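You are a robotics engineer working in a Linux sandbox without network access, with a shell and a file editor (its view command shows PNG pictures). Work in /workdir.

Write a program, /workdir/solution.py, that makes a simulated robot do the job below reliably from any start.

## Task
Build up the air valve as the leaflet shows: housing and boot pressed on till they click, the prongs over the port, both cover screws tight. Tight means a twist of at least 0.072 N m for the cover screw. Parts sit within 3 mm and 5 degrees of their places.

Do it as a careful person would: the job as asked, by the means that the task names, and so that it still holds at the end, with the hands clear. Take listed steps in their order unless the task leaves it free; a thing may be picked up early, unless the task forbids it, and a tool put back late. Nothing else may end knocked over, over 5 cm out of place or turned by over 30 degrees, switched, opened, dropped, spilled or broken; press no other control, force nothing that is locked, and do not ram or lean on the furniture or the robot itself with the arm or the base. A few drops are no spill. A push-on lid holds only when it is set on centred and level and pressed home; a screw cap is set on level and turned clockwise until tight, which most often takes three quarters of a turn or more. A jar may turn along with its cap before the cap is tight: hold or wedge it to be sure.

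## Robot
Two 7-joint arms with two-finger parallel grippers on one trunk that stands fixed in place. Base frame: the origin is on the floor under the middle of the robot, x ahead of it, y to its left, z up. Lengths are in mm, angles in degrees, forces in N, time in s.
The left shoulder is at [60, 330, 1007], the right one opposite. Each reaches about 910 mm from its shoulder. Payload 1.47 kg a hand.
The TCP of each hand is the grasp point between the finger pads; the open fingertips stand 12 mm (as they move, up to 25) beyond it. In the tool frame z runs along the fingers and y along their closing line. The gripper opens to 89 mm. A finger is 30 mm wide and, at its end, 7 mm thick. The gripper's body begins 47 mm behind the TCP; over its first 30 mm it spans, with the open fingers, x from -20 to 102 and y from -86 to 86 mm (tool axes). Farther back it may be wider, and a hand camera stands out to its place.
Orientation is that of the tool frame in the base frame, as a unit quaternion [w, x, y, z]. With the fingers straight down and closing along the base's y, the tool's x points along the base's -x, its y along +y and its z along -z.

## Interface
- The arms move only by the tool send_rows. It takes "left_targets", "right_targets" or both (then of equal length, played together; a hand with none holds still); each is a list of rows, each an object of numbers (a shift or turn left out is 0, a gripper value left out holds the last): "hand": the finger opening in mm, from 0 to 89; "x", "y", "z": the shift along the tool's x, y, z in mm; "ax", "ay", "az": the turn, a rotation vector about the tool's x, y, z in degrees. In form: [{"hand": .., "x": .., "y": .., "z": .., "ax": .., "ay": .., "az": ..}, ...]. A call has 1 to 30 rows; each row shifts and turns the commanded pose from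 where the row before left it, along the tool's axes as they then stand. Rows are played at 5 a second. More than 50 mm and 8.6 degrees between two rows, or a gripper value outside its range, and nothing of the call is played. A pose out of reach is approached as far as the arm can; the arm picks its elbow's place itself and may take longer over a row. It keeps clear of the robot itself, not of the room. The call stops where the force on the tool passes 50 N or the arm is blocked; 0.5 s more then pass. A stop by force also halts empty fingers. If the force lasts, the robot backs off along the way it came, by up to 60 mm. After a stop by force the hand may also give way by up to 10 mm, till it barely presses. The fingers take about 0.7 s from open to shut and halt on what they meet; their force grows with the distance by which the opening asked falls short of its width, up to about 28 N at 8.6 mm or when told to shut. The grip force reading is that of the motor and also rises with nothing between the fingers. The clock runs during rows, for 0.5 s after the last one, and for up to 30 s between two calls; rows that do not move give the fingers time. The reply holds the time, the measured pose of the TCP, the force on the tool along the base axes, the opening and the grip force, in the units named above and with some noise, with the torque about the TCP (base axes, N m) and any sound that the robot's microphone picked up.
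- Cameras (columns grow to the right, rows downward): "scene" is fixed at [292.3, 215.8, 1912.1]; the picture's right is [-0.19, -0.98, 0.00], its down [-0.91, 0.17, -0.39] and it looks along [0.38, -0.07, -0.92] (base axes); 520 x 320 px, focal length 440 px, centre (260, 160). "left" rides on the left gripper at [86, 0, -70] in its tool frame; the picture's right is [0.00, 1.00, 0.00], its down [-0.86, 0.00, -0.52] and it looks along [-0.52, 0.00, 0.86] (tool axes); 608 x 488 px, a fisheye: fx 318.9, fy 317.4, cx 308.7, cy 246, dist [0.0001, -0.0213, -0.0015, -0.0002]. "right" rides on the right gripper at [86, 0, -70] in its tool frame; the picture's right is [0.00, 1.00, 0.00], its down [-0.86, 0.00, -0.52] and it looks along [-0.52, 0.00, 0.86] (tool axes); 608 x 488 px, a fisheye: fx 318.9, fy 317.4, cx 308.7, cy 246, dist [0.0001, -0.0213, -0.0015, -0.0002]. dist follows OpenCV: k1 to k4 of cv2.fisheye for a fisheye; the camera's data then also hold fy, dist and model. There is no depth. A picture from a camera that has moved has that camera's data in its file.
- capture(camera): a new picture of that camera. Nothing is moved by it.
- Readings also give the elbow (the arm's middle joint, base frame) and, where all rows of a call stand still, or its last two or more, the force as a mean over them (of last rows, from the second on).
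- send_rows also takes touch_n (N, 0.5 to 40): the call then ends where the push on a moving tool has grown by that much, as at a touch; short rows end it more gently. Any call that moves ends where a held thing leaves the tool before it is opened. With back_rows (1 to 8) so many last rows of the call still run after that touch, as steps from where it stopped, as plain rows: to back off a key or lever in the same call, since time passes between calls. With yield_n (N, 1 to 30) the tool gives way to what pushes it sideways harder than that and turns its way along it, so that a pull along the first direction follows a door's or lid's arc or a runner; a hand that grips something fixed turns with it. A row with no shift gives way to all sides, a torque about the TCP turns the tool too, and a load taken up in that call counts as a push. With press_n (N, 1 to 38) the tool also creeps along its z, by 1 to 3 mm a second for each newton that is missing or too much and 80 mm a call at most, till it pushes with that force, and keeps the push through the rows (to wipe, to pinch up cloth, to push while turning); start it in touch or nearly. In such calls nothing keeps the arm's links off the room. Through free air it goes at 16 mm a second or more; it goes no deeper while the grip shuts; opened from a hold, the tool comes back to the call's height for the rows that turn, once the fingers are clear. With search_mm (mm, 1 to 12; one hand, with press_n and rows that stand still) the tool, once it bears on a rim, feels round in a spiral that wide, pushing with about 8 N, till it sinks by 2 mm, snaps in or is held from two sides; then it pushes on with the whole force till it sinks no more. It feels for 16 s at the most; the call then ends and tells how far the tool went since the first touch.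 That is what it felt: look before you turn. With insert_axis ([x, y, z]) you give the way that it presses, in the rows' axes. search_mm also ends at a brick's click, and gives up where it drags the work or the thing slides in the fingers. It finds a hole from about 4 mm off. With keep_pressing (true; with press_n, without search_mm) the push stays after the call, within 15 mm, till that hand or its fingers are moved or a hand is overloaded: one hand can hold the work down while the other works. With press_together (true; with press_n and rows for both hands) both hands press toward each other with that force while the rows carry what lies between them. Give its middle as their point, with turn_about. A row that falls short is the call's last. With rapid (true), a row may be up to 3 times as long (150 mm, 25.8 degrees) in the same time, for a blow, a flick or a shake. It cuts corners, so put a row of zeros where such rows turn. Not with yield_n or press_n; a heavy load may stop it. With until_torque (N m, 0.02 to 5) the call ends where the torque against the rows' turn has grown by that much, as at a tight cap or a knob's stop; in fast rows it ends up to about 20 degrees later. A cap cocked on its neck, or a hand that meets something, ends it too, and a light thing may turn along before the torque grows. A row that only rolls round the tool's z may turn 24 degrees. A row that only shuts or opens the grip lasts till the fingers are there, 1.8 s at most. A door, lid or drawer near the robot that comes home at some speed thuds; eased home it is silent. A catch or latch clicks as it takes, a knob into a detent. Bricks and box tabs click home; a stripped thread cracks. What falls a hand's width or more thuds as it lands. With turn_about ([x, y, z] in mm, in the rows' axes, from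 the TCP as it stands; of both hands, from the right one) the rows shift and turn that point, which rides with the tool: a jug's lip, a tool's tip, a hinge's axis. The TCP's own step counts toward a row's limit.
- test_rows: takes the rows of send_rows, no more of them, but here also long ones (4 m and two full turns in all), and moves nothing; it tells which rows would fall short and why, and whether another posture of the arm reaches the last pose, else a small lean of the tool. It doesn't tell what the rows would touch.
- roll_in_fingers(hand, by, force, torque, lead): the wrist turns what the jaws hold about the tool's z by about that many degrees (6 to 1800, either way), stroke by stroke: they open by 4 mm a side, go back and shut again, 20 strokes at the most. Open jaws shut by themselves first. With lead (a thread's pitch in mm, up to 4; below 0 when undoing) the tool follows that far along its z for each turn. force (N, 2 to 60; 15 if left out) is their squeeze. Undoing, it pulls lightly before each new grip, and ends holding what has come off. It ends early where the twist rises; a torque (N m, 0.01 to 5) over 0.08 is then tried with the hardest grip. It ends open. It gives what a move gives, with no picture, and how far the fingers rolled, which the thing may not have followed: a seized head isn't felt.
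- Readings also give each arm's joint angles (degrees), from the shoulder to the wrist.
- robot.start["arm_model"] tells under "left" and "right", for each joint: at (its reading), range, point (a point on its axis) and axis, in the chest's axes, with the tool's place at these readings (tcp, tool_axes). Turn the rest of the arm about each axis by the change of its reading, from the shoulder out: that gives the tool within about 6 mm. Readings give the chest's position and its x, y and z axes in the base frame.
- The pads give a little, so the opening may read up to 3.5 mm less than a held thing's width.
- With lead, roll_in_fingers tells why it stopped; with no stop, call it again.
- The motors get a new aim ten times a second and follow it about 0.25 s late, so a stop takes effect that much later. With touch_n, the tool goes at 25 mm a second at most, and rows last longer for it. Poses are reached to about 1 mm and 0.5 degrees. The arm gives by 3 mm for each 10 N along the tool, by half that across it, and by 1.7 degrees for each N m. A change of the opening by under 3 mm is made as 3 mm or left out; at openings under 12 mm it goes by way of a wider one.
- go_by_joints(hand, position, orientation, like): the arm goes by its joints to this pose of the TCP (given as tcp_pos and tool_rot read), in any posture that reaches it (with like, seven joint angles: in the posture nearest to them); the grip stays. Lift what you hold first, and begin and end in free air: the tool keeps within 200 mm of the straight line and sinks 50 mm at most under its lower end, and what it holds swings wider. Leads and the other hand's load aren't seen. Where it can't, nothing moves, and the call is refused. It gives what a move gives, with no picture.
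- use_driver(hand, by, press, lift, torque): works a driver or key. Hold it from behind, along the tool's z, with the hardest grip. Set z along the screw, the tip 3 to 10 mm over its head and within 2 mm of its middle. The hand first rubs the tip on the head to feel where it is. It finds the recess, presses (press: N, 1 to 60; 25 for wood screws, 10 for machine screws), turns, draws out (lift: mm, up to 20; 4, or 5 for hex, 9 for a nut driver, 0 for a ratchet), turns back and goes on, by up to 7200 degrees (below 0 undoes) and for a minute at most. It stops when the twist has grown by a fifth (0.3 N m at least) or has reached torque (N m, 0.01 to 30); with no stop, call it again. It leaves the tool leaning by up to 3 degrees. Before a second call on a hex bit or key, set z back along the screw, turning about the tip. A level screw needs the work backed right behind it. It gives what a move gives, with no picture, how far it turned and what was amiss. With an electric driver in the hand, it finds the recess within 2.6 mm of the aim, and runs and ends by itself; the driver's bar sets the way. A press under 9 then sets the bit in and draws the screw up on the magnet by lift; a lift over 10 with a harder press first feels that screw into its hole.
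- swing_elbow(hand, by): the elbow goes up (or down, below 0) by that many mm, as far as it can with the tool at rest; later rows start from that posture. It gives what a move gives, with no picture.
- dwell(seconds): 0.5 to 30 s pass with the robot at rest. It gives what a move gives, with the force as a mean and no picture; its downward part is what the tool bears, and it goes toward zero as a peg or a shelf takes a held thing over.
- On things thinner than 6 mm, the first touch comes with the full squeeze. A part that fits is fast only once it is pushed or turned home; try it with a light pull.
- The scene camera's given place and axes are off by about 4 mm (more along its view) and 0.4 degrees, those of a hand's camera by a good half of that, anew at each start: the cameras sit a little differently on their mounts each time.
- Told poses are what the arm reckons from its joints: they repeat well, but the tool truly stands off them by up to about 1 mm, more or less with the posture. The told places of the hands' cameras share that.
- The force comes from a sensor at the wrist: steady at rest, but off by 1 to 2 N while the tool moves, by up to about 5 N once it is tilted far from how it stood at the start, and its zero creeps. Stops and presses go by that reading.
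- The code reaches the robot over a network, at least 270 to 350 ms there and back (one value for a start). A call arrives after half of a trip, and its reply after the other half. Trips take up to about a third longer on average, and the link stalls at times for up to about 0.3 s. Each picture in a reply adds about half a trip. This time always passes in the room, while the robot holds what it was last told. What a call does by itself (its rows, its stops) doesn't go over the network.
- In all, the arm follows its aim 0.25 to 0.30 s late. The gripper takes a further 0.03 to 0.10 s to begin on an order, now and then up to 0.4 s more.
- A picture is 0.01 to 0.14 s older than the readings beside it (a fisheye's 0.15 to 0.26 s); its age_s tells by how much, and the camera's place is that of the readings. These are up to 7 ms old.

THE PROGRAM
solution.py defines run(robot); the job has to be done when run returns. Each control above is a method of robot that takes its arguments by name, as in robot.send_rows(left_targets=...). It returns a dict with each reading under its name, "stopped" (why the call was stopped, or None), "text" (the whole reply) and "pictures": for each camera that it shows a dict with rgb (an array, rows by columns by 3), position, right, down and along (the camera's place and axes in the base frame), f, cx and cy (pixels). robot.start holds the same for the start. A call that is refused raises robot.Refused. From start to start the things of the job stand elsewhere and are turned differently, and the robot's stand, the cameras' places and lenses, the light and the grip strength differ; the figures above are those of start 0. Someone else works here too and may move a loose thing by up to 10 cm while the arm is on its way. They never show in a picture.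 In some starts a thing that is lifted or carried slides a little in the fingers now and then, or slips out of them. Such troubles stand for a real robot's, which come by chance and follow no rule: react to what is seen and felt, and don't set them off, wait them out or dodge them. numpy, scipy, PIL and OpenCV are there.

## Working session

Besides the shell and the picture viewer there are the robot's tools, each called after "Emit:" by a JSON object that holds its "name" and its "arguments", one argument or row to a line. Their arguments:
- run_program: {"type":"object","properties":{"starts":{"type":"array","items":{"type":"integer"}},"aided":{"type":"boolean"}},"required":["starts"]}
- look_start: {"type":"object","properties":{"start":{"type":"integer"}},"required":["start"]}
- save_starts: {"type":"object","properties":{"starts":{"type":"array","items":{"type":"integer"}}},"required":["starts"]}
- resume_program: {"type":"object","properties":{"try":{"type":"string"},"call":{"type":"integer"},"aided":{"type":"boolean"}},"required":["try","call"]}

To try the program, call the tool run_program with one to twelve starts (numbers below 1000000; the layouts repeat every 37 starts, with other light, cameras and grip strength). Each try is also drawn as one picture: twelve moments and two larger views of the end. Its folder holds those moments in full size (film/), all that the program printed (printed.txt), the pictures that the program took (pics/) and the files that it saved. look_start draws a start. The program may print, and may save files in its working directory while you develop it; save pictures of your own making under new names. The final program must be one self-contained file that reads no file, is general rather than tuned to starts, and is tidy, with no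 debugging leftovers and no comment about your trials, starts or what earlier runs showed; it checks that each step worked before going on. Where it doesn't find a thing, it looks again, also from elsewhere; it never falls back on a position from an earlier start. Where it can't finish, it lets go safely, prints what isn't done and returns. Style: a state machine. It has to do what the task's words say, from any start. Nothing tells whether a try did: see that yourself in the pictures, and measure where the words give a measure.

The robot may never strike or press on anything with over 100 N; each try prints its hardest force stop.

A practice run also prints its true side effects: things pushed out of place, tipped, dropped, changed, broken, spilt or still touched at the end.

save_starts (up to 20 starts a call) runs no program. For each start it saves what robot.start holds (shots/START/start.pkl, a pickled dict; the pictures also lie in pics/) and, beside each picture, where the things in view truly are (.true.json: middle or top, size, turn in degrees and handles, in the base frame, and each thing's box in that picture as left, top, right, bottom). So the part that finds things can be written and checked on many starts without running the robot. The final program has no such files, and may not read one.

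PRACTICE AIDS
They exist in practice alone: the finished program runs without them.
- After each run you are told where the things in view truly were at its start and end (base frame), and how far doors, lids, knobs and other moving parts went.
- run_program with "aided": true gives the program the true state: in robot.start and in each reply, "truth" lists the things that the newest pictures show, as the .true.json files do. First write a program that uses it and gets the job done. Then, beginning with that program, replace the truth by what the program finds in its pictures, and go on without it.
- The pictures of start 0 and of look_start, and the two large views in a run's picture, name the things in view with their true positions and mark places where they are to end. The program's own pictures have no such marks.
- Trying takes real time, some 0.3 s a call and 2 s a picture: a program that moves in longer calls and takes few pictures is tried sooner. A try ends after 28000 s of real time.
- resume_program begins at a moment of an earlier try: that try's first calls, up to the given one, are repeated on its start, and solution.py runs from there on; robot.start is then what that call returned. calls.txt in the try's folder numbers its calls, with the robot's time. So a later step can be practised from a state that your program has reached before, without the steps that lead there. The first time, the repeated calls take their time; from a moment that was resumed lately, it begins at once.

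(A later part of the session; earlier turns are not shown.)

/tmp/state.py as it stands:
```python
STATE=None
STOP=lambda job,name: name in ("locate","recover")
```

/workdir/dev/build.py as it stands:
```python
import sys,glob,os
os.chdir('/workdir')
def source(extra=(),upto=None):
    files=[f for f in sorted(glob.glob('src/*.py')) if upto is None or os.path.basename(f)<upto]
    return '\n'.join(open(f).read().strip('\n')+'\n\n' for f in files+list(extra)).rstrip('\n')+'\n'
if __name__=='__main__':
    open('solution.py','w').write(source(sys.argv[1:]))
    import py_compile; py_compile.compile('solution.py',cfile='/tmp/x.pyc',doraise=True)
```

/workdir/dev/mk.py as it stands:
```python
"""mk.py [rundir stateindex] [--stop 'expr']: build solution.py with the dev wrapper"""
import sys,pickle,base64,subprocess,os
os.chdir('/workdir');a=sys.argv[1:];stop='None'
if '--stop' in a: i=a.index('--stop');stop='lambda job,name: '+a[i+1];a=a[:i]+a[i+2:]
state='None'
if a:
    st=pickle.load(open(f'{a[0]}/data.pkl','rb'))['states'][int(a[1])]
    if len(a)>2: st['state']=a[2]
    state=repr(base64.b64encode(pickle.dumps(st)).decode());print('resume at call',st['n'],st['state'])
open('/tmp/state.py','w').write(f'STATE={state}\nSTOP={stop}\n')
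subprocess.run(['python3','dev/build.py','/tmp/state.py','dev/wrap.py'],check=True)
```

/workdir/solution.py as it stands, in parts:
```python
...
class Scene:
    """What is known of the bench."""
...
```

Emit:
{"name": "run_program", "arguments": {
  "starts": [0,1,2,4,5,6,7,8,9,10,11,14],
  "aided": true
}}

```text
start 0: the program ran to its end; ended at 123 s after 61 calls; force stops 0; side effects: none; picture: runs/033_start0/film.png
truly, at the start (base frame, mm): inlet spring middle [623.0, 336.0, 767.0], turned -25.0 degrees; inlet poppet middle [633.0, 242.0, 770.0], turned -90.0 degrees; fibre gasket middle [640.0, 445.0, 761.0], turned -90.0 degrees; piston spring middle [610.0, 528.0, 758.0], turned -177.0 degrees; valve piston middle [772.0, 448.0, 775.0], turned 74.0 degrees; rubber buffer middle [770.0, -132.0, 759.0], turned 149.0 degrees; thrust ring middle [757.0, -188.0, 762.0], turned -90.0 degrees; top cover middle [743.0, -20.0, 767.0], turned -90.0 degrees; plunger middle [695.0, -122.0, 771.0], turned -90.0 degrees; piston housing middle [768.0, 332.0, 780.0], turned -169.0 degrees; cover screw middle [585.0, 62.0, 743.0], turned -174.0 degrees; dust boot middle [682.0, -265.0, 750.0], turned 76.0 degrees; mounted air valve middle [693.0, 130.0, 802.0], turned -90.0 degrees; valve board middle [695.0, 130.0, 752.0], turned -90.0 degrees
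truly, at the end (base frame, mm): inlet spring middle [623.0, 336.0, 767.0], turned -25.0 degrees; inlet poppet middle [633.0, 242.0, 770.0], turned -90.0 degrees; fibre gasket middle [640.0, 445.0, 761.0], turned -90.0 degrees; piston spring middle [610.0, 528.0, 758.0], turned -177.0 degrees; valve piston middle [772.0, 448.0, 775.0], turned 74.0 degrees; rubber buffer middle [770.0, -132.0, 759.0], turned 149.0 degrees; thrust ring middle [757.0, -188.0, 762.0], turned -90.0 degrees; top cover middle [743.0, -20.0, 767.0], turned -90.0 degrees; plunger middle [695.0, -122.0, 771.0], turned -90.0 degrees; piston housing middle [768.0, 332.0, 780.0], turned -169.0 degrees; cover screw middle [585.0, 62.0, 743.0], turned -174.0 degrees; cover screw middle [790.0, 125.0, 755.0], turned -91.0 degrees; dust boot middle [682.0, -265.0, 750.0], turned 76.0 degrees; cross screwdriver middle [620.0, -95.0, 767.0], turned -90.0 degrees; mounted air valve middle [693.0, 130.0, 802.0], turned -90.0 degrees; valve board middle [695.0, 130.0, 752.0], turned -90.0 degrees

start 1: the program ran to its end; ended at 124 s after 61 calls; force stops 0; side effects: none; picture: runs/033_start1/film.png
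truly, at the start (base frame, mm): inlet spring middle [776.0, 351.0, 752.0], turned 92.0 degrees; inlet poppet middle [600.0, 222.0, 770.0], turned -80.0 degrees; fibre gasket middle [590.0, 395.0, 761.0], turned -90.0 degrees; piston spring middle [748.0, 455.0, 758.0], turned 43.0 degrees; valve piston middle [695.0, 380.0, 775.0], turned -90.0 degrees; rubber buffer middle [707.0, -172.0, 759.0], turned -90.0 degrees; thrust ring middle [707.0, -238.0, 762.0], turned -90.0 degrees; top cover middle [692.0, -70.0, 767.0], turned -90.0 degrees; plunger middle [645.0, -172.0, 771.0], turned -90.0 degrees; piston housing middle [768.0, 238.0, 775.0], turned -88.0 degrees; cover screw middle [568.0, -7.0, 755.0], turned 171.0 degrees; dust boot middle [638.0, -316.0, 750.0], turned -102.0 degrees; cross screwdriver middle [570.0, -145.0, 767.0], turned -90.0 degrees; mounted air valve middle [643.0, 80.0, 802.0], turned -90.0 degrees; valve board middle [645.0, 80.0, 752.0], turned -90.0 degrees
truly, at the end (base frame, mm): inlet spring middle [776.0, 351.0, 752.0], turned 92.0 degrees; inlet poppet middle [600.0, 222.0, 770.0], turned -80.0 degrees; fibre gasket middle [590.0, 395.0, 761.0], turned -90.0 degrees; piston spring middle [748.0, 455.0, 758.0], turned 43.0 degrees; valve piston middle [695.0, 380.0, 775.0], turned -90.0 degrees; rubber buffer middle [707.0, -172.0, 759.0], turned -90.0 degrees; thrust ring middle [707.0, -238.0, 762.0], turned -90.0 degrees; top cover middle [692.0, -70.0, 767.0], turned -90.0 degrees; plunger middle [645.0, -172.0, 771.0], turned -90.0 degrees; piston housing middle [768.0, 238.0, 775.0], turned -88.0 degrees; cover screw middle [780.0, 131.0, 743.0], turned 152.0 degrees; cover screw middle [568.0, -7.0, 755.0], turned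 171.0 degrees; dust boot middle [638.0, -316.0, 750.0], turned -102.0 degrees; cross screwdriver middle [570.0, -145.0, 767.0], turned -90.0 degrees; mounted air valve middle [643.0, 80.0, 802.0], turned -90.0 degrees; valve board middle [645.0, 80.0, 752.0], turned -90.0 degrees

start 2: the program ran to its end; ended at 131 s after 61 calls; force stops 0; side effects: none; picture: runs/033_start2/film.png
truly, at the start (base frame, mm): inlet spring middle [609.0, 304.0, 767.0], turned -112.0 degrees; inlet poppet middle [598.0, 201.0, 770.0], turned 82.0 degrees; fibre gasket middle [640.0, 445.0, 761.0], turned -90.0 degrees; piston spring middle [728.0, 521.0, 758.0], turned -11.0 degrees; valve piston middle [789.0, 438.0, 775.0], turned 38.0 degrees; rubber buffer middle [656.0, -250.0, 747.0], turned -38.0 degrees; thrust ring middle [757.0, -188.0, 762.0], turned -90.0 degrees; top cover middle [761.0, -33.0, 767.0], turned 93.0 degrees; plunger middle [695.0, -122.0, 771.0], turned -90.0 degrees; piston housing middle [737.0, 295.0, 780.0], turned -90.0 degrees; cover screw middle [560.0, 276.0, 743.0], turned -89.0 degrees; dust boot middle [692.0, -188.0, 762.0], turned -90.0 degrees; cross screwdriver middle [620.0, -95.0, 767.0], turned -90.0 degrees; mounted air valve middle [693.0, 130.0, 802.0], turned -90.0 degrees; valve board middle [695.0, 130.0, 752.0], turned -90.0 degrees
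truly, at the end (base frame, mm): inlet spring middle [609.0, 304.0, 767.0], turned -112.0 degrees; inlet poppet middle [598.0, 201.0, 770.0], turned 82.0 degrees; fibre gasket middle [640.0, 445.0, 761.0], turned -90.0 degrees; piston spring middle [728.0, 521.0, 758.0], turned -11.0 degrees; valve piston middle [789.0, 438.0, 775.0], turned 38.0 degrees; rubber buffer middle [656.0, -250.0, 747.0], turned -38.0 degrees; thrust ring middle [757.0, -188.0, 762.0], turned -90.0 degrees; top cover middle [761.0, -33.0, 767.0], turned 93.0 degrees; plunger middle [695.0, -122.0, 771.0], turned -90.0 degrees; piston housing middle [737.0, 295.0, 780.0], turned -90.0 degrees; cover screw middle [840.0, 50.0, 743.0], turned 14.0 degrees; cover screw middle [560.0, 276.0, 743.0], turned -89.0 degrees; dust boot middle [692.0, -188.0, 762.0], turned -90.0 degrees; cross screwdriver middle [620.0, -95.0, 767.0], turned -90.0 degrees; mounted air valve middle [693.0, 130.0, 802.0], turned -90.0 degrees; valve board middle [695.0, 130.0, 752.0], turned -90.0 degrees

start 4: the program ran to its end; ended at 129 s after 61 calls; force stops 0; side effects: none; picture: runs/033_start4/film.png
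truly, at the start (base frame, mm): inlet spring middle [631.0, 367.0, 755.0], turned 0.0 degrees; inlet poppet middle [563.0, 109.0, 770.0], turned 123.0 degrees; fibre gasket middle [590.0, 295.0, 761.0], turned -90.0 degrees; piston spring middle [785.0, 152.0, 758.0], turned 137.0 degrees; valve piston middle [727.0, 359.0, 765.0], turned -125.0 degrees; rubber buffer middle [707.0, -272.0, 759.0], turned -90.0 degrees; thrust ring middle [707.0, -338.0, 762.0], turned -90.0 degrees; top cover middle [743.0, -177.0, 767.0], turned -78.0 degrees; plunger middle [645.0, -272.0, 771.0], turned -90.0 degrees; piston housing middle [687.0, 145.0, 780.0], turned -90.0 degrees; cover screw middle [535.0, -15.0, 749.0], turned 155.0 degrees; dust boot middle [649.0, -399.0, 750.0], turned 88.0 degrees
truly, at the end (base frame, mm): inlet spring middle [631.0, 367.0, 755.0], turned 0.0 degrees; inlet poppet middle [563.0, 109.0, 770.0], turned 123.0 degrees; fibre gasket middle [590.0, 295.0, 761.0], turned -90.0 degrees; piston spring middle [785.0, 152.0, 758.0], turned 137.0 degrees; valve piston middle [727.0, 359.0, 765.0], turned -125.0 degrees; rubber buffer middle [707.0, -272.0, 759.0], turned -90.0 degrees; thrust ring middle [707.0, -338.0, 762.0], turned -90.0 degrees; top cover middle [743.0, -177.0, 767.0], turned -78.0 degrees; plunger middle [645.0, -272.0, 771.0], turned -90.0 degrees; piston housing middle [687.0, 145.0, 780.0], turned -90.0 degrees; cover screw middle [535.0, -15.0, 749.0], turned 155.0 degrees; cover screw middle [778.0, -317.0, 743.0], turned 169.0 degrees; dust boot middle [649.0, -399.0, 750.0], turned 88.0 degrees; cross screwdriver middle [570.0, -245.0, 767.0], turned -90.0 degrees; mounted air valve middle [643.0, -20.0, 802.0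], turned -90.0 degrees; valve board middle [645.0, -20.0, 752.0], turned -90.0 degrees

start 5: the program ran to its end; ended at 123 s after 61 calls; force stops 0; side effects: none; picture: runs/033_start5/film.png
truly, at the start (base frame, mm): inlet spring middle [505.0, 340.0, 767.0], turned -15.0 degrees; inlet poppet middle [503.0, 258.0, 770.0], turned -18.0 degrees; fibre gasket middle [540.0, 445.0, 761.0], turned -90.0 degrees; piston spring middle [740.0, 302.0, 758.0], turned -89.0 degrees; valve piston middle [715.0, 471.0, 763.0], turned 82.0 degrees; rubber buffer middle [646.0, -103.0, 759.0], turned -166.0 degrees; thrust ring middle [657.0, -188.0, 762.0], turned -90.0 degrees; top cover middle [454.0, 111.0, 760.0], turned -101.0 degrees; plunger middle [595.0, -122.0, 771.0], turned -90.0 degrees; piston housing middle [637.0, 295.0, 780.0], turned -90.0 degrees; dust boot middle [591.0, -241.0, 757.0], turned 127.0 degrees; cross screwdriver middle [520.0, -95.0, 767.0], turned -90.0 degrees; mounted air valve middle [593.0, 130.0, 802.0], turned -90.0 degrees; valve board middle [595.0, 130.0, 752.0], turned -90.0 degrees
truly, at the end (base frame, mm): inlet spring middle [505.0, 340.0, 767.0], turned -15.0 degrees; inlet poppet middle [503.0, 258.0, 770.0], turned -18.0 degrees; fibre gasket middle [540.0, 445.0, 761.0], turned -90.0 degrees; piston spring middle [740.0, 302.0, 758.0], turned -89.0 degrees; valve piston middle [715.0, 471.0, 763.0], turned 82.0 degrees; rubber buffer middle [646.0, -103.0, 759.0], turned -166.0 degrees; thrust ring middle [657.0, -188.0, 762.0], turned -90.0 degrees; top cover middle [454.0, 111.0, 760.0], turned -101.0 degrees; plunger middle [595.0, -122.0, 771.0], turned -90.0 degrees; piston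 housing middle [637.0, 295.0, 780.0], turned -90.0 degrees; cover screw middle [727.0, 76.0, 743.0], turned 124.0 degrees; cover screw middle [709.0, -71.0, 743.0], turned 35.0 degrees; dust boot middle [591.0, -241.0, 757.0], turned 127.0 degrees; cross screwdriver middle [520.0, -95.0, 767.0], turned -90.0 degrees; mounted air valve middle [593.0, 130.0, 802.0], turned -90.0 degrees; valve board middle [595.0, 130.0, 752.0], turned -90.0 degrees

start 6: the program ran to its end; ended at 124 s after 61 calls; force stops 0; side effects: none; picture: runs/033_start6/film.png
truly, at the start (base frame, mm): inlet spring middle [535.0, 304.0, 755.0], turned 79.0 degrees; inlet poppet middle [475.0, 77.0, 770.0], turned 14.0 degrees; fibre gasket middle [490.0, 245.0, 761.0], turned -90.0 degrees; piston spring middle [496.0, 144.0, 770.0], turned 144.0 degrees; valve piston middle [663.0, 277.0, 763.0], turned 171.0 degrees; rubber buffer middle [524.0, -423.0, 759.0], turned 7.0 degrees; thrust ring middle [607.0, -388.0, 762.0], turned -90.0 degrees; top cover middle [593.0, -220.0, 767.0], turned -90.0 degrees; plunger middle [545.0, -322.0, 771.0], turned -90.0 degrees; piston housing middle [627.0, 95.0, 780.0], turned -142.0 degrees; cover screw middle [407.0, -245.0, 743.0], turned -112.0 degrees; dust boot middle [586.0, -443.0, 757.0], turned 97.0 degrees; cross screwdriver middle [470.0, -295.0, 767.0], turned -90.0 degrees; mounted air valve middle [543.0, -70.0, 802.0], turned -90.0 degrees; valve board middle [545.0, -70.0, 752.0], turned -90.0 degrees
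truly, at the end (base frame, mm): inlet spring middle [535.0, 304.0, 755.0], turned 79.0 degrees; inlet poppet middle [475.0, 77.0, 770.0], turned 14.0 degrees; fibre gasket middle [490.0, 245.0, 761.0], turned -90.0 degrees; piston spring middle [496.0, 144.0, 770.0], turned 144.0 degrees; valve piston middle [663.0, 277.0, 763.0], turned 171.0 degrees; rubber buffer middle [524.0, -423.0, 759.0], turned 7.0 degrees; thrust ring middle [607.0, -388.0, 762.0], turned -90.0 degrees; top cover middle [593.0, -220.0, 767.0], turned -90.0 degrees; plunger middle [545.0, -322.0, 771.0], turned -90.0 degrees; piston housing middle [627.0, 95.0, 780.0], turned -142.0 degrees; cover screw middle [407.0, -245.0, 743.0], turned -112.0 degrees; cover screw middle [694.0, -136.0, 743.0], turned -30.0 degrees; dust boot middle [586.0, -443.0, 757.0], turned 97.0 degrees; cross screwdriver middle [470.0, -295.0, 767.0], turned -90.0 degrees; mounted air valve middle [543.0, -70.0, 802.0], turned -90.0 degrees; valve board middle [545.0, -70.0, 752.0], turned -90.0 degrees

start 7: the program ran to its end; ended at 130 s after 61 calls; force stops 0; side effects: none; picture: runs/033_start7/film.png
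truly, at the start (base frame, mm): inlet spring middle [740.0, 221.0, 755.0], turned -141.0 degrees; inlet poppet middle [533.0, 142.0, 770.0], turned -90.0 degrees; fibre gasket middle [540.0, 345.0, 761.0], turned -90.0 degrees; piston spring middle [463.0, 204.0, 754.0], turned -87.0 degrees; valve piston middle [712.0, 329.0, 763.0], turned -19.0 degrees; rubber buffer middle [585.0, -358.0, 747.0], turned 163.0 degrees; thrust ring middle [657.0, -288.0, 762.0], turned -90.0 degrees; top cover middle [643.0, -120.0, 767.0], turned -90.0 degrees; plunger middle [595.0, -222.0, 771.0], turned -90.0 degrees; piston housing middle [637.0, 195.0, 780.0], turned -90.0 degrees; cover screw middle [465.0, -65.0, 743.0], turned 130.0 degrees; dust boot middle [644.0, -352.0, 750.0], turned 52.0 degrees; cross screwdriver middle [520.0, -195.0, 767.0], turned -90.0 degrees; mounted air valve middle [593.0, 30.0, 802.0], turned -90.0 degrees; valve board middle [595.0, 30.0, 752.0], turned -90.0 degrees
truly, at the end (base frame, mm): inlet spring middle [740.0, 221.0, 755.0], turned -141.0 degrees; inlet poppet middle [533.0, 142.0, 770.0], turned -90.0 degrees; fibre gasket middle [540.0, 345.0, 761.0], turned -90.0 degrees; piston spring middle [463.0, 204.0, 754.0], turned -87.0 degrees; valve piston middle [712.0, 329.0, 763.0], turned -19.0 degrees; rubber buffer middle [585.0, -358.0, 747.0], turned 163.0 degrees; thrust ring middle [657.0, -288.0, 762.0], turned -90.0 degrees; top cover middle [643.0, -120.0, 767.0], turned -90.0 degrees; plunger middle [595.0, -222.0, 771.0], turned -90.0 degrees; piston housing middle [637.0, 195.0, 780.0], turned -90.0 degrees; cover screw middle [465.0, -65.0, 743.0], turned 130.0 degrees; cover screw middle [694.0, -213.0,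 755.0], turned -106.0 degrees; dust boot middle [644.0, -352.0, 750.0], turned 52.0 degrees; cross screwdriver middle [520.0, -195.0, 767.0], turned -90.0 degrees; mounted air valve middle [593.0, 30.0, 802.0], turned -90.0 degrees; valve board middle [595.0, 30.0, 752.0], turned -90.0 degrees

start 8: the program ran to its end; ended at 130 s after 61 calls; force stops 0; side effects: none; picture: runs/033_start8/film.png
truly, at the start (base frame, mm): inlet spring middle [478.0, 363.0, 755.0], turned -7.0 degrees; inlet poppet middle [452.0, 25.0, 770.0], turned -118.0 degrees; fibre gasket middle [490.0, 295.0, 761.0], turned -90.0 degrees; piston spring middle [690.0, 308.0, 758.0], turned -149.0 degrees; valve piston middle [576.0, 370.0, 763.0], turned -102.0 degrees; rubber buffer middle [593.0, -260.0, 759.0], turned 77.0 degrees; thrust ring middle [607.0, -338.0, 762.0], turned -90.0 degrees; top cover middle [593.0, -170.0, 767.0], turned -90.0 degrees; plunger middle [545.0, -272.0, 771.0], turned -90.0 degrees; piston housing middle [587.0, 145.0, 780.0], turned -90.0 degrees; cover screw middle [404.0, -231.0, 743.0], turned -140.0 degrees; dust boot middle [535.0, -398.0, 750.0], turned 92.0 degrees; cross screwdriver middle [470.0, -245.0, 767.0], turned -90.0 degrees; mounted air valve middle [543.0, -20.0, 802.0], turned -90.0 degrees; valve board middle [545.0, -20.0, 752.0], turned -90.0 degrees
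truly, at the end (base frame, mm): inlet spring middle [478.0, 363.0, 755.0], turned -7.0 degrees; inlet poppet middle [452.0, 25.0, 770.0], turned -118.0 degrees; fibre gasket middle [490.0, 295.0, 761.0], turned -90.0 degrees; piston spring middle [690.0, 308.0, 758.0], turned -149.0 degrees; valve piston middle [576.0, 370.0, 763.0], turned -102.0 degrees; rubber buffer middle [593.0, -260.0, 759.0], turned 77.0 degrees; thrust ring middle [607.0, -338.0, 762.0], turned -90.0 degrees; top cover middle [593.0, -170.0, 767.0], turned -90.0 degrees; plunger middle [545.0, -272.0, 771.0], turned -90.0 degrees; piston housing middle [587.0, 145.0, 780.0], turned -90.0 degrees; cover screw middle [404.0, -231.0, 743.0], turned -140.0 degrees; cover screw middle [528.0, -120.0, 756.0], turned -107.0 degrees; dust boot middle [535.0, -398.0, 750.0], turned 92.0 degrees; cross screwdriver middle [470.0, -245.0, 767.0], turned -90.0 degrees; mounted air valve middle [543.0, -20.0, 802.0], turned -90.0 degrees; valve board middle [545.0, -20.0, 752.0], turned -90.0 degrees

start 9: the program ran to its end; ended at 123 s after 61 calls; force stops 0; side effects: none; picture: runs/033_start9/film.png
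truly, at the start (base frame, mm): inlet spring middle [550.0, 111.0, 767.0], turned 28.0 degrees; inlet poppet middle [583.0, 42.0, 770.0], turned -90.0 degrees; fibre gasket middle [590.0, 245.0, 761.0], turned -90.0 degrees; piston spring middle [557.0, 323.0, 758.0], turned -64.0 degrees; valve piston middle [797.0, 215.0, 763.0], turned 69.0 degrees; rubber buffer middle [649.0, -362.0, 759.0], turned 9.0 degrees; thrust ring middle [707.0, -388.0, 762.0], turned -90.0 degrees; top cover middle [693.0, -220.0, 767.0], turned -90.0 degrees; plunger middle [645.0, -322.0, 771.0], turned -90.0 degrees; piston housing middle [687.0, 95.0, 780.0], turned -90.0 degrees; cover screw middle [567.0, -123.0, 755.0], turned -87.0 degrees; dust boot middle [605.0, -446.0, 756.0], turned -49.0 degrees; mounted air valve middle [643.0, -70.0, 802.0], turned -90.0 degrees; cross screwdriver middle [570.0, -295.0, 767.0], turned -90.0 degrees; valve board middle [645.0, -70.0, 752.0], turned -90.0 degrees
truly, at the end (base frame, mm): inlet spring middle [550.0, 111.0, 767.0], turned 28.0 degrees; inlet poppet middle [583.0, 42.0, 770.0], turned -90.0 degrees; fibre gasket middle [590.0, 245.0, 761.0], turned -90.0 degrees; piston spring middle [557.0, 323.0, 758.0], turned -64.0 degrees; valve piston middle [797.0, 215.0, 763.0], turned 69.0 degrees; rubber buffer middle [649.0, -362.0, 759.0], turned 9.0 degrees; thrust ring middle [707.0, -388.0, 762.0], turned -90.0 degrees; top cover middle [693.0, -220.0, 767.0], turned -90.0 degrees; plunger middle [645.0, -322.0, 771.0], turned -90.0 degrees; piston housing middle [687.0, 95.0, 780.0], turned -90.0 degrees; cover screw middle [567.0, -123.0, 755.0], turned -87.0 degrees; cover screw middle [728.0, -94.0, 755.0], turned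 -75.0 degrees; dust boot middle [605.0, -446.0, 756.0], turned -49.0 degrees; cross screwdriver middle [570.0, -295.0, 767.0], turned -90.0 degrees; mounted air valve middle [643.0, -70.0, 802.0], turned -90.0 degrees; valve board middle [645.0, -70.0, 752.0], turned -90.0 degrees

start 10: the program ran to its end; ended at 127 s after 61 calls; force stops 0; side effects: none; picture: runs/033_start10/film.png
truly, at the start (base frame, mm): inlet spring middle [626.0, 354.0, 767.0], turned -73.0 degrees; inlet poppet middle [499.0, 115.0, 770.0], turned -41.0 degrees; fibre gasket middle [540.0, 345.0, 761.0], turned -90.0 degrees; piston spring middle [496.0, 259.0, 770.0], turned 130.0 degrees; valve piston middle [711.0, 368.0, 763.0], turned 34.0 degrees; rubber buffer middle [657.0, -222.0, 759.0], turned -90.0 degrees; thrust ring middle [657.0, -288.0, 762.0], turned -90.0 degrees; top cover middle [643.0, -120.0, 767.0], turned -90.0 degrees; plunger middle [595.0, -222.0, 771.0], turned -90.0 degrees; piston housing middle [666.0, 215.0, 780.0], turned -36.0 degrees; dust boot middle [595.0, -369.0, 750.0], turned 73.0 degrees; cross screwdriver middle [520.0, -195.0, 767.0], turned -90.0 degrees; mounted air valve middle [593.0, 30.0, 802.0], turned -90.0 degrees; valve board middle [595.0, 30.0, 752.0], turned -90.0 degrees
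truly, at the end (base frame, mm): inlet spring middle [626.0, 354.0, 767.0], turned -73.0 degrees; inlet poppet middle [499.0, 115.0, 770.0], turned -41.0 degrees; fibre gasket middle [540.0, 345.0, 761.0], turned -90.0 degrees; piston spring middle [496.0, 259.0, 770.0], turned 130.0 degrees; valve piston middle [711.0, 368.0, 763.0], turned 34.0 degrees; rubber buffer middle [657.0, -222.0, 759.0], turned -90.0 degrees; thrust ring middle [657.0, -288.0, 762.0], turned -90.0 degrees; top cover middle [643.0, -120.0, 767.0], turned -90.0 degrees; plunger middle [595.0, -222.0, 771.0], turned -90.0 degrees; piston housing middle [666.0, 215.0, 780.0], turned -36.0 degrees; cover screw middle [725.0, -99.0, 743.0], turned 156.0 degrees; cover screw middle [455.0, -110.0, 743.0], turned -172.0 degrees; dust boot middle [595.0, -369.0, 750.0], turned 73.0 degrees; cross screwdriver middle [520.0, -195.0, 767.0], turned -90.0 degrees; mounted air valve middle [593.0, 30.0, 802.0], turned -90.0 degrees; valve board middle [595.0, 30.0, 752.0], turned -90.0 degrees

start 11: the program ran to its end; ended at 128 s after 61 calls; force stops 0; side effects: none; picture: runs/033_start11/film.png
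truly, at the start (base frame, mm): inlet spring middle [726.0, 82.0, 755.0], turned -71.0 degrees; inlet poppet middle [533.0, 42.0, 770.0], turned -90.0 degrees; fibre gasket middle [540.0, 245.0, 761.0], turned -90.0 degrees; piston spring middle [545.0, 138.0, 770.0], turned 31.0 degrees; valve piston middle [746.0, 207.0, 763.0], turned 102.0 degrees; rubber buffer middle [657.0, -322.0, 759.0], turned -90.0 degrees; thrust ring middle [657.0, -388.0, 762.0], turned -90.0 degrees; top cover middle [643.0, -220.0, 767.0], turned -90.0 degrees; plunger middle [595.0, -322.0, 771.0], turned -90.0 degrees; piston housing middle [637.0, 95.0, 780.0], turned -90.0 degrees; cover screw middle [476.0, -166.0, 743.0], turned 137.0 degrees; dust boot middle [599.0, -405.0, 762.0], turned 75.0 degrees; cross screwdriver middle [520.0, -295.0, 767.0], turned -90.0 degrees; mounted air valve middle [593.0, -70.0, 802.0], turned -90.0 degrees; valve board middle [595.0, -70.0, 752.0], turned -90.0 degrees
truly, at the end (base frame, mm): inlet spring middle [726.0, 82.0, 755.0], turned -71.0 degrees; inlet poppet middle [533.0, 42.0, 770.0], turned -90.0 degrees; fibre gasket middle [540.0, 245.0, 761.0], turned -90.0 degrees; piston spring middle [545.0, 138.0, 770.0], turned 31.0 degrees; valve piston middle [746.0, 207.0, 763.0], turned 102.0 degrees; rubber buffer middle [657.0, -322.0, 759.0], turned -90.0 degrees; thrust ring middle [657.0, -388.0, 762.0], turned -90.0 degrees; top cover middle [643.0, -220.0, 767.0], turned -90.0 degrees; plunger middle [595.0, -322.0, 771.0], turned -90.0 degrees; piston housing middle [637.0, 95.0, 780.0], turned -90.0 degrees; cover screw middle [727.0, -171.0, 743.0], turned -142.0 degrees; cover screw middle [476.0, -166.0, 743.0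], turned 137.0 degrees; dust boot middle [599.0, -405.0, 762.0], turned 75.0 degrees; cross screwdriver middle [520.0, -295.0, 767.0], turned -90.0 degrees; mounted air valve middle [593.0, -70.0, 802.0], turned -90.0 degrees; valve board middle [595.0, -70.0, 752.0], turned -90.0 degrees

start 14: the program ran to its end; ended at 124 s after 61 calls; force stops 0; side effects: none; picture: runs/033_start14/film.png
truly, at the start (base frame, mm): inlet spring middle [636.0, 460.0, 755.0], turned 71.0 degrees; inlet poppet middle [636.0, 222.0, 770.0], turned 71.0 degrees; fibre gasket middle [640.0, 395.0, 761.0], turned -90.0 degrees; piston spring middle [698.0, 463.0, 758.0], turned -94.0 degrees; valve piston middle [784.0, 434.0, 775.0], turned 89.0 degrees; rubber buffer middle [757.0, -172.0, 759.0], turned -90.0 degrees; thrust ring middle [757.0, -238.0, 762.0], turned -90.0 degrees; top cover middle [743.0, -70.0, 767.0], turned -90.0 degrees; plunger middle [695.0, -172.0, 771.0], turned -90.0 degrees; piston housing middle [737.0, 245.0, 780.0], turned -90.0 degrees; dust boot middle [687.0, -274.0, 762.0], turned -8.0 degrees; mounted air valve middle [693.0, 80.0, 802.0], turned -90.0 degrees
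truly, at the end (base frame, mm): inlet spring middle [636.0, 460.0, 755.0], turned 71.0 degrees; inlet poppet middle [636.0, 222.0, 770.0], turned 71.0 degrees; fibre gasket middle [640.0, 395.0, 761.0], turned -90.0 degrees; piston spring middle [698.0, 463.0, 758.0], turned -94.0 degrees; valve piston middle [784.0, 434.0, 775.0], turned 89.0 degrees; rubber buffer middle [757.0, -172.0, 759.0], turned -90.0 degrees; thrust ring middle [757.0, -238.0, 762.0], turned -90.0 degrees; top cover middle [743.0, -70.0, 767.0], turned -90.0 degrees; plunger middle [695.0, -172.0, 771.0], turned -90.0 degrees; piston housing middle [737.0, 245.0, 780.0], turned -90.0 degrees; cover screw middle [811.0, -144.0, 743.0], turned -22.0 degrees; cover screw middle [849.0, 54.0, 743.0], turned 127.0 degrees; dust boot middle [687.0, -274.0, 762.0], turned -8.0 degrees; cross screwdriver middle [620.0, -145.0, 767.0], turned -90.0 degrees; mounted air valve middle [693.0, 80.0, 802.0], turned -90.0 degrees; valve board middle [695.0, 80.0, 752.0], turned -90.0 degrees
```

```bash
cd /workdir; for k in 0 1 2 4 5 6 7 8 9 10 11 14; do d=runs/033_start$k; echo $k $(stat -c %y $d/pics/* | sort | sed -n '1p;$p' | cut -c12-19) $(stat -c %y $d/log.txt $d/film.png | cut -c12-19) $(grep cpu $d/log.txt); done; cat runs/033_start0/log.txt; ls runs/033_start0
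```

```text
0 00:00:00 00:00:00 16:03:33 00:00:00 cpu 78
1 00:00:00 00:00:00 16:00:52 00:00:00 cpu 62
2 00:00:00 00:00:00 16:01:26 00:00:00 cpu 54
4 00:00:00 00:00:00 16:01:28 00:00:00 cpu 54
5 00:00:00 00:00:00 16:03:40 00:00:00 cpu 74
6 00:00:00 00:00:00 16:02:51 00:00:00 cpu 62
7 00:00:00 00:00:00 16:03:14 00:00:00 cpu 68
8 00:00:00 00:00:00 16:03:39 00:00:00 cpu 70
9 00:00:00 00:00:00 16:03:50 00:00:00 cpu 84
10 00:00:00 00:00:00 16:02:53 00:00:00 cpu 49
11 00:00:00 00:00:00 16:02:33 00:00:00 cpu 53
14 00:00:00 00:00:00 16:02:14 00:00:00 cpu 70
#0 ORIENT  call 0 t 0
   calibrate d [-3.  -2.7  1.1] 0.57
   valve [699.7 129.2 850.6] -0.33 [(array([0.1, 1.5, 3.1]), array([0.1, 0.1, 0.2])), (array([1.7, 0.7, 2.1]), array([-0.2, -0. ,  0.8]))]
#1 SURVEY inlet spring call 36 t 83
    spring[-72 207]t0 poppet[-62 113]t0 gasket[-54 315]t0 housing[ 74 202]t0 spring[-84 399]t0 piston[ 78 318]t0 buffer[ -15 -395]t19 ring[  62 -319]t0 cover[  50 -152]t0 screw[176 194]t81 screw[98 -5]t81 plunger[174 227]t90 boot[  74 -261]t125 screwdriver[ -74 -224]t88 cloth 1281
   cpu 78
#2 LOCATE inlet spring call 61 t 123
END t 122.8 calls 61
calls.txt
data.pkl
film
film.png
log.txt
pics
printed.txt
solution.py
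```

```bash
cd /workdir; python3 dev/mk.py --stop 'name in ("locate","recover")'; cat >> solution.py <<'E'
Scene.search=lambda self,views: None
E
```

```text
(no output)
```

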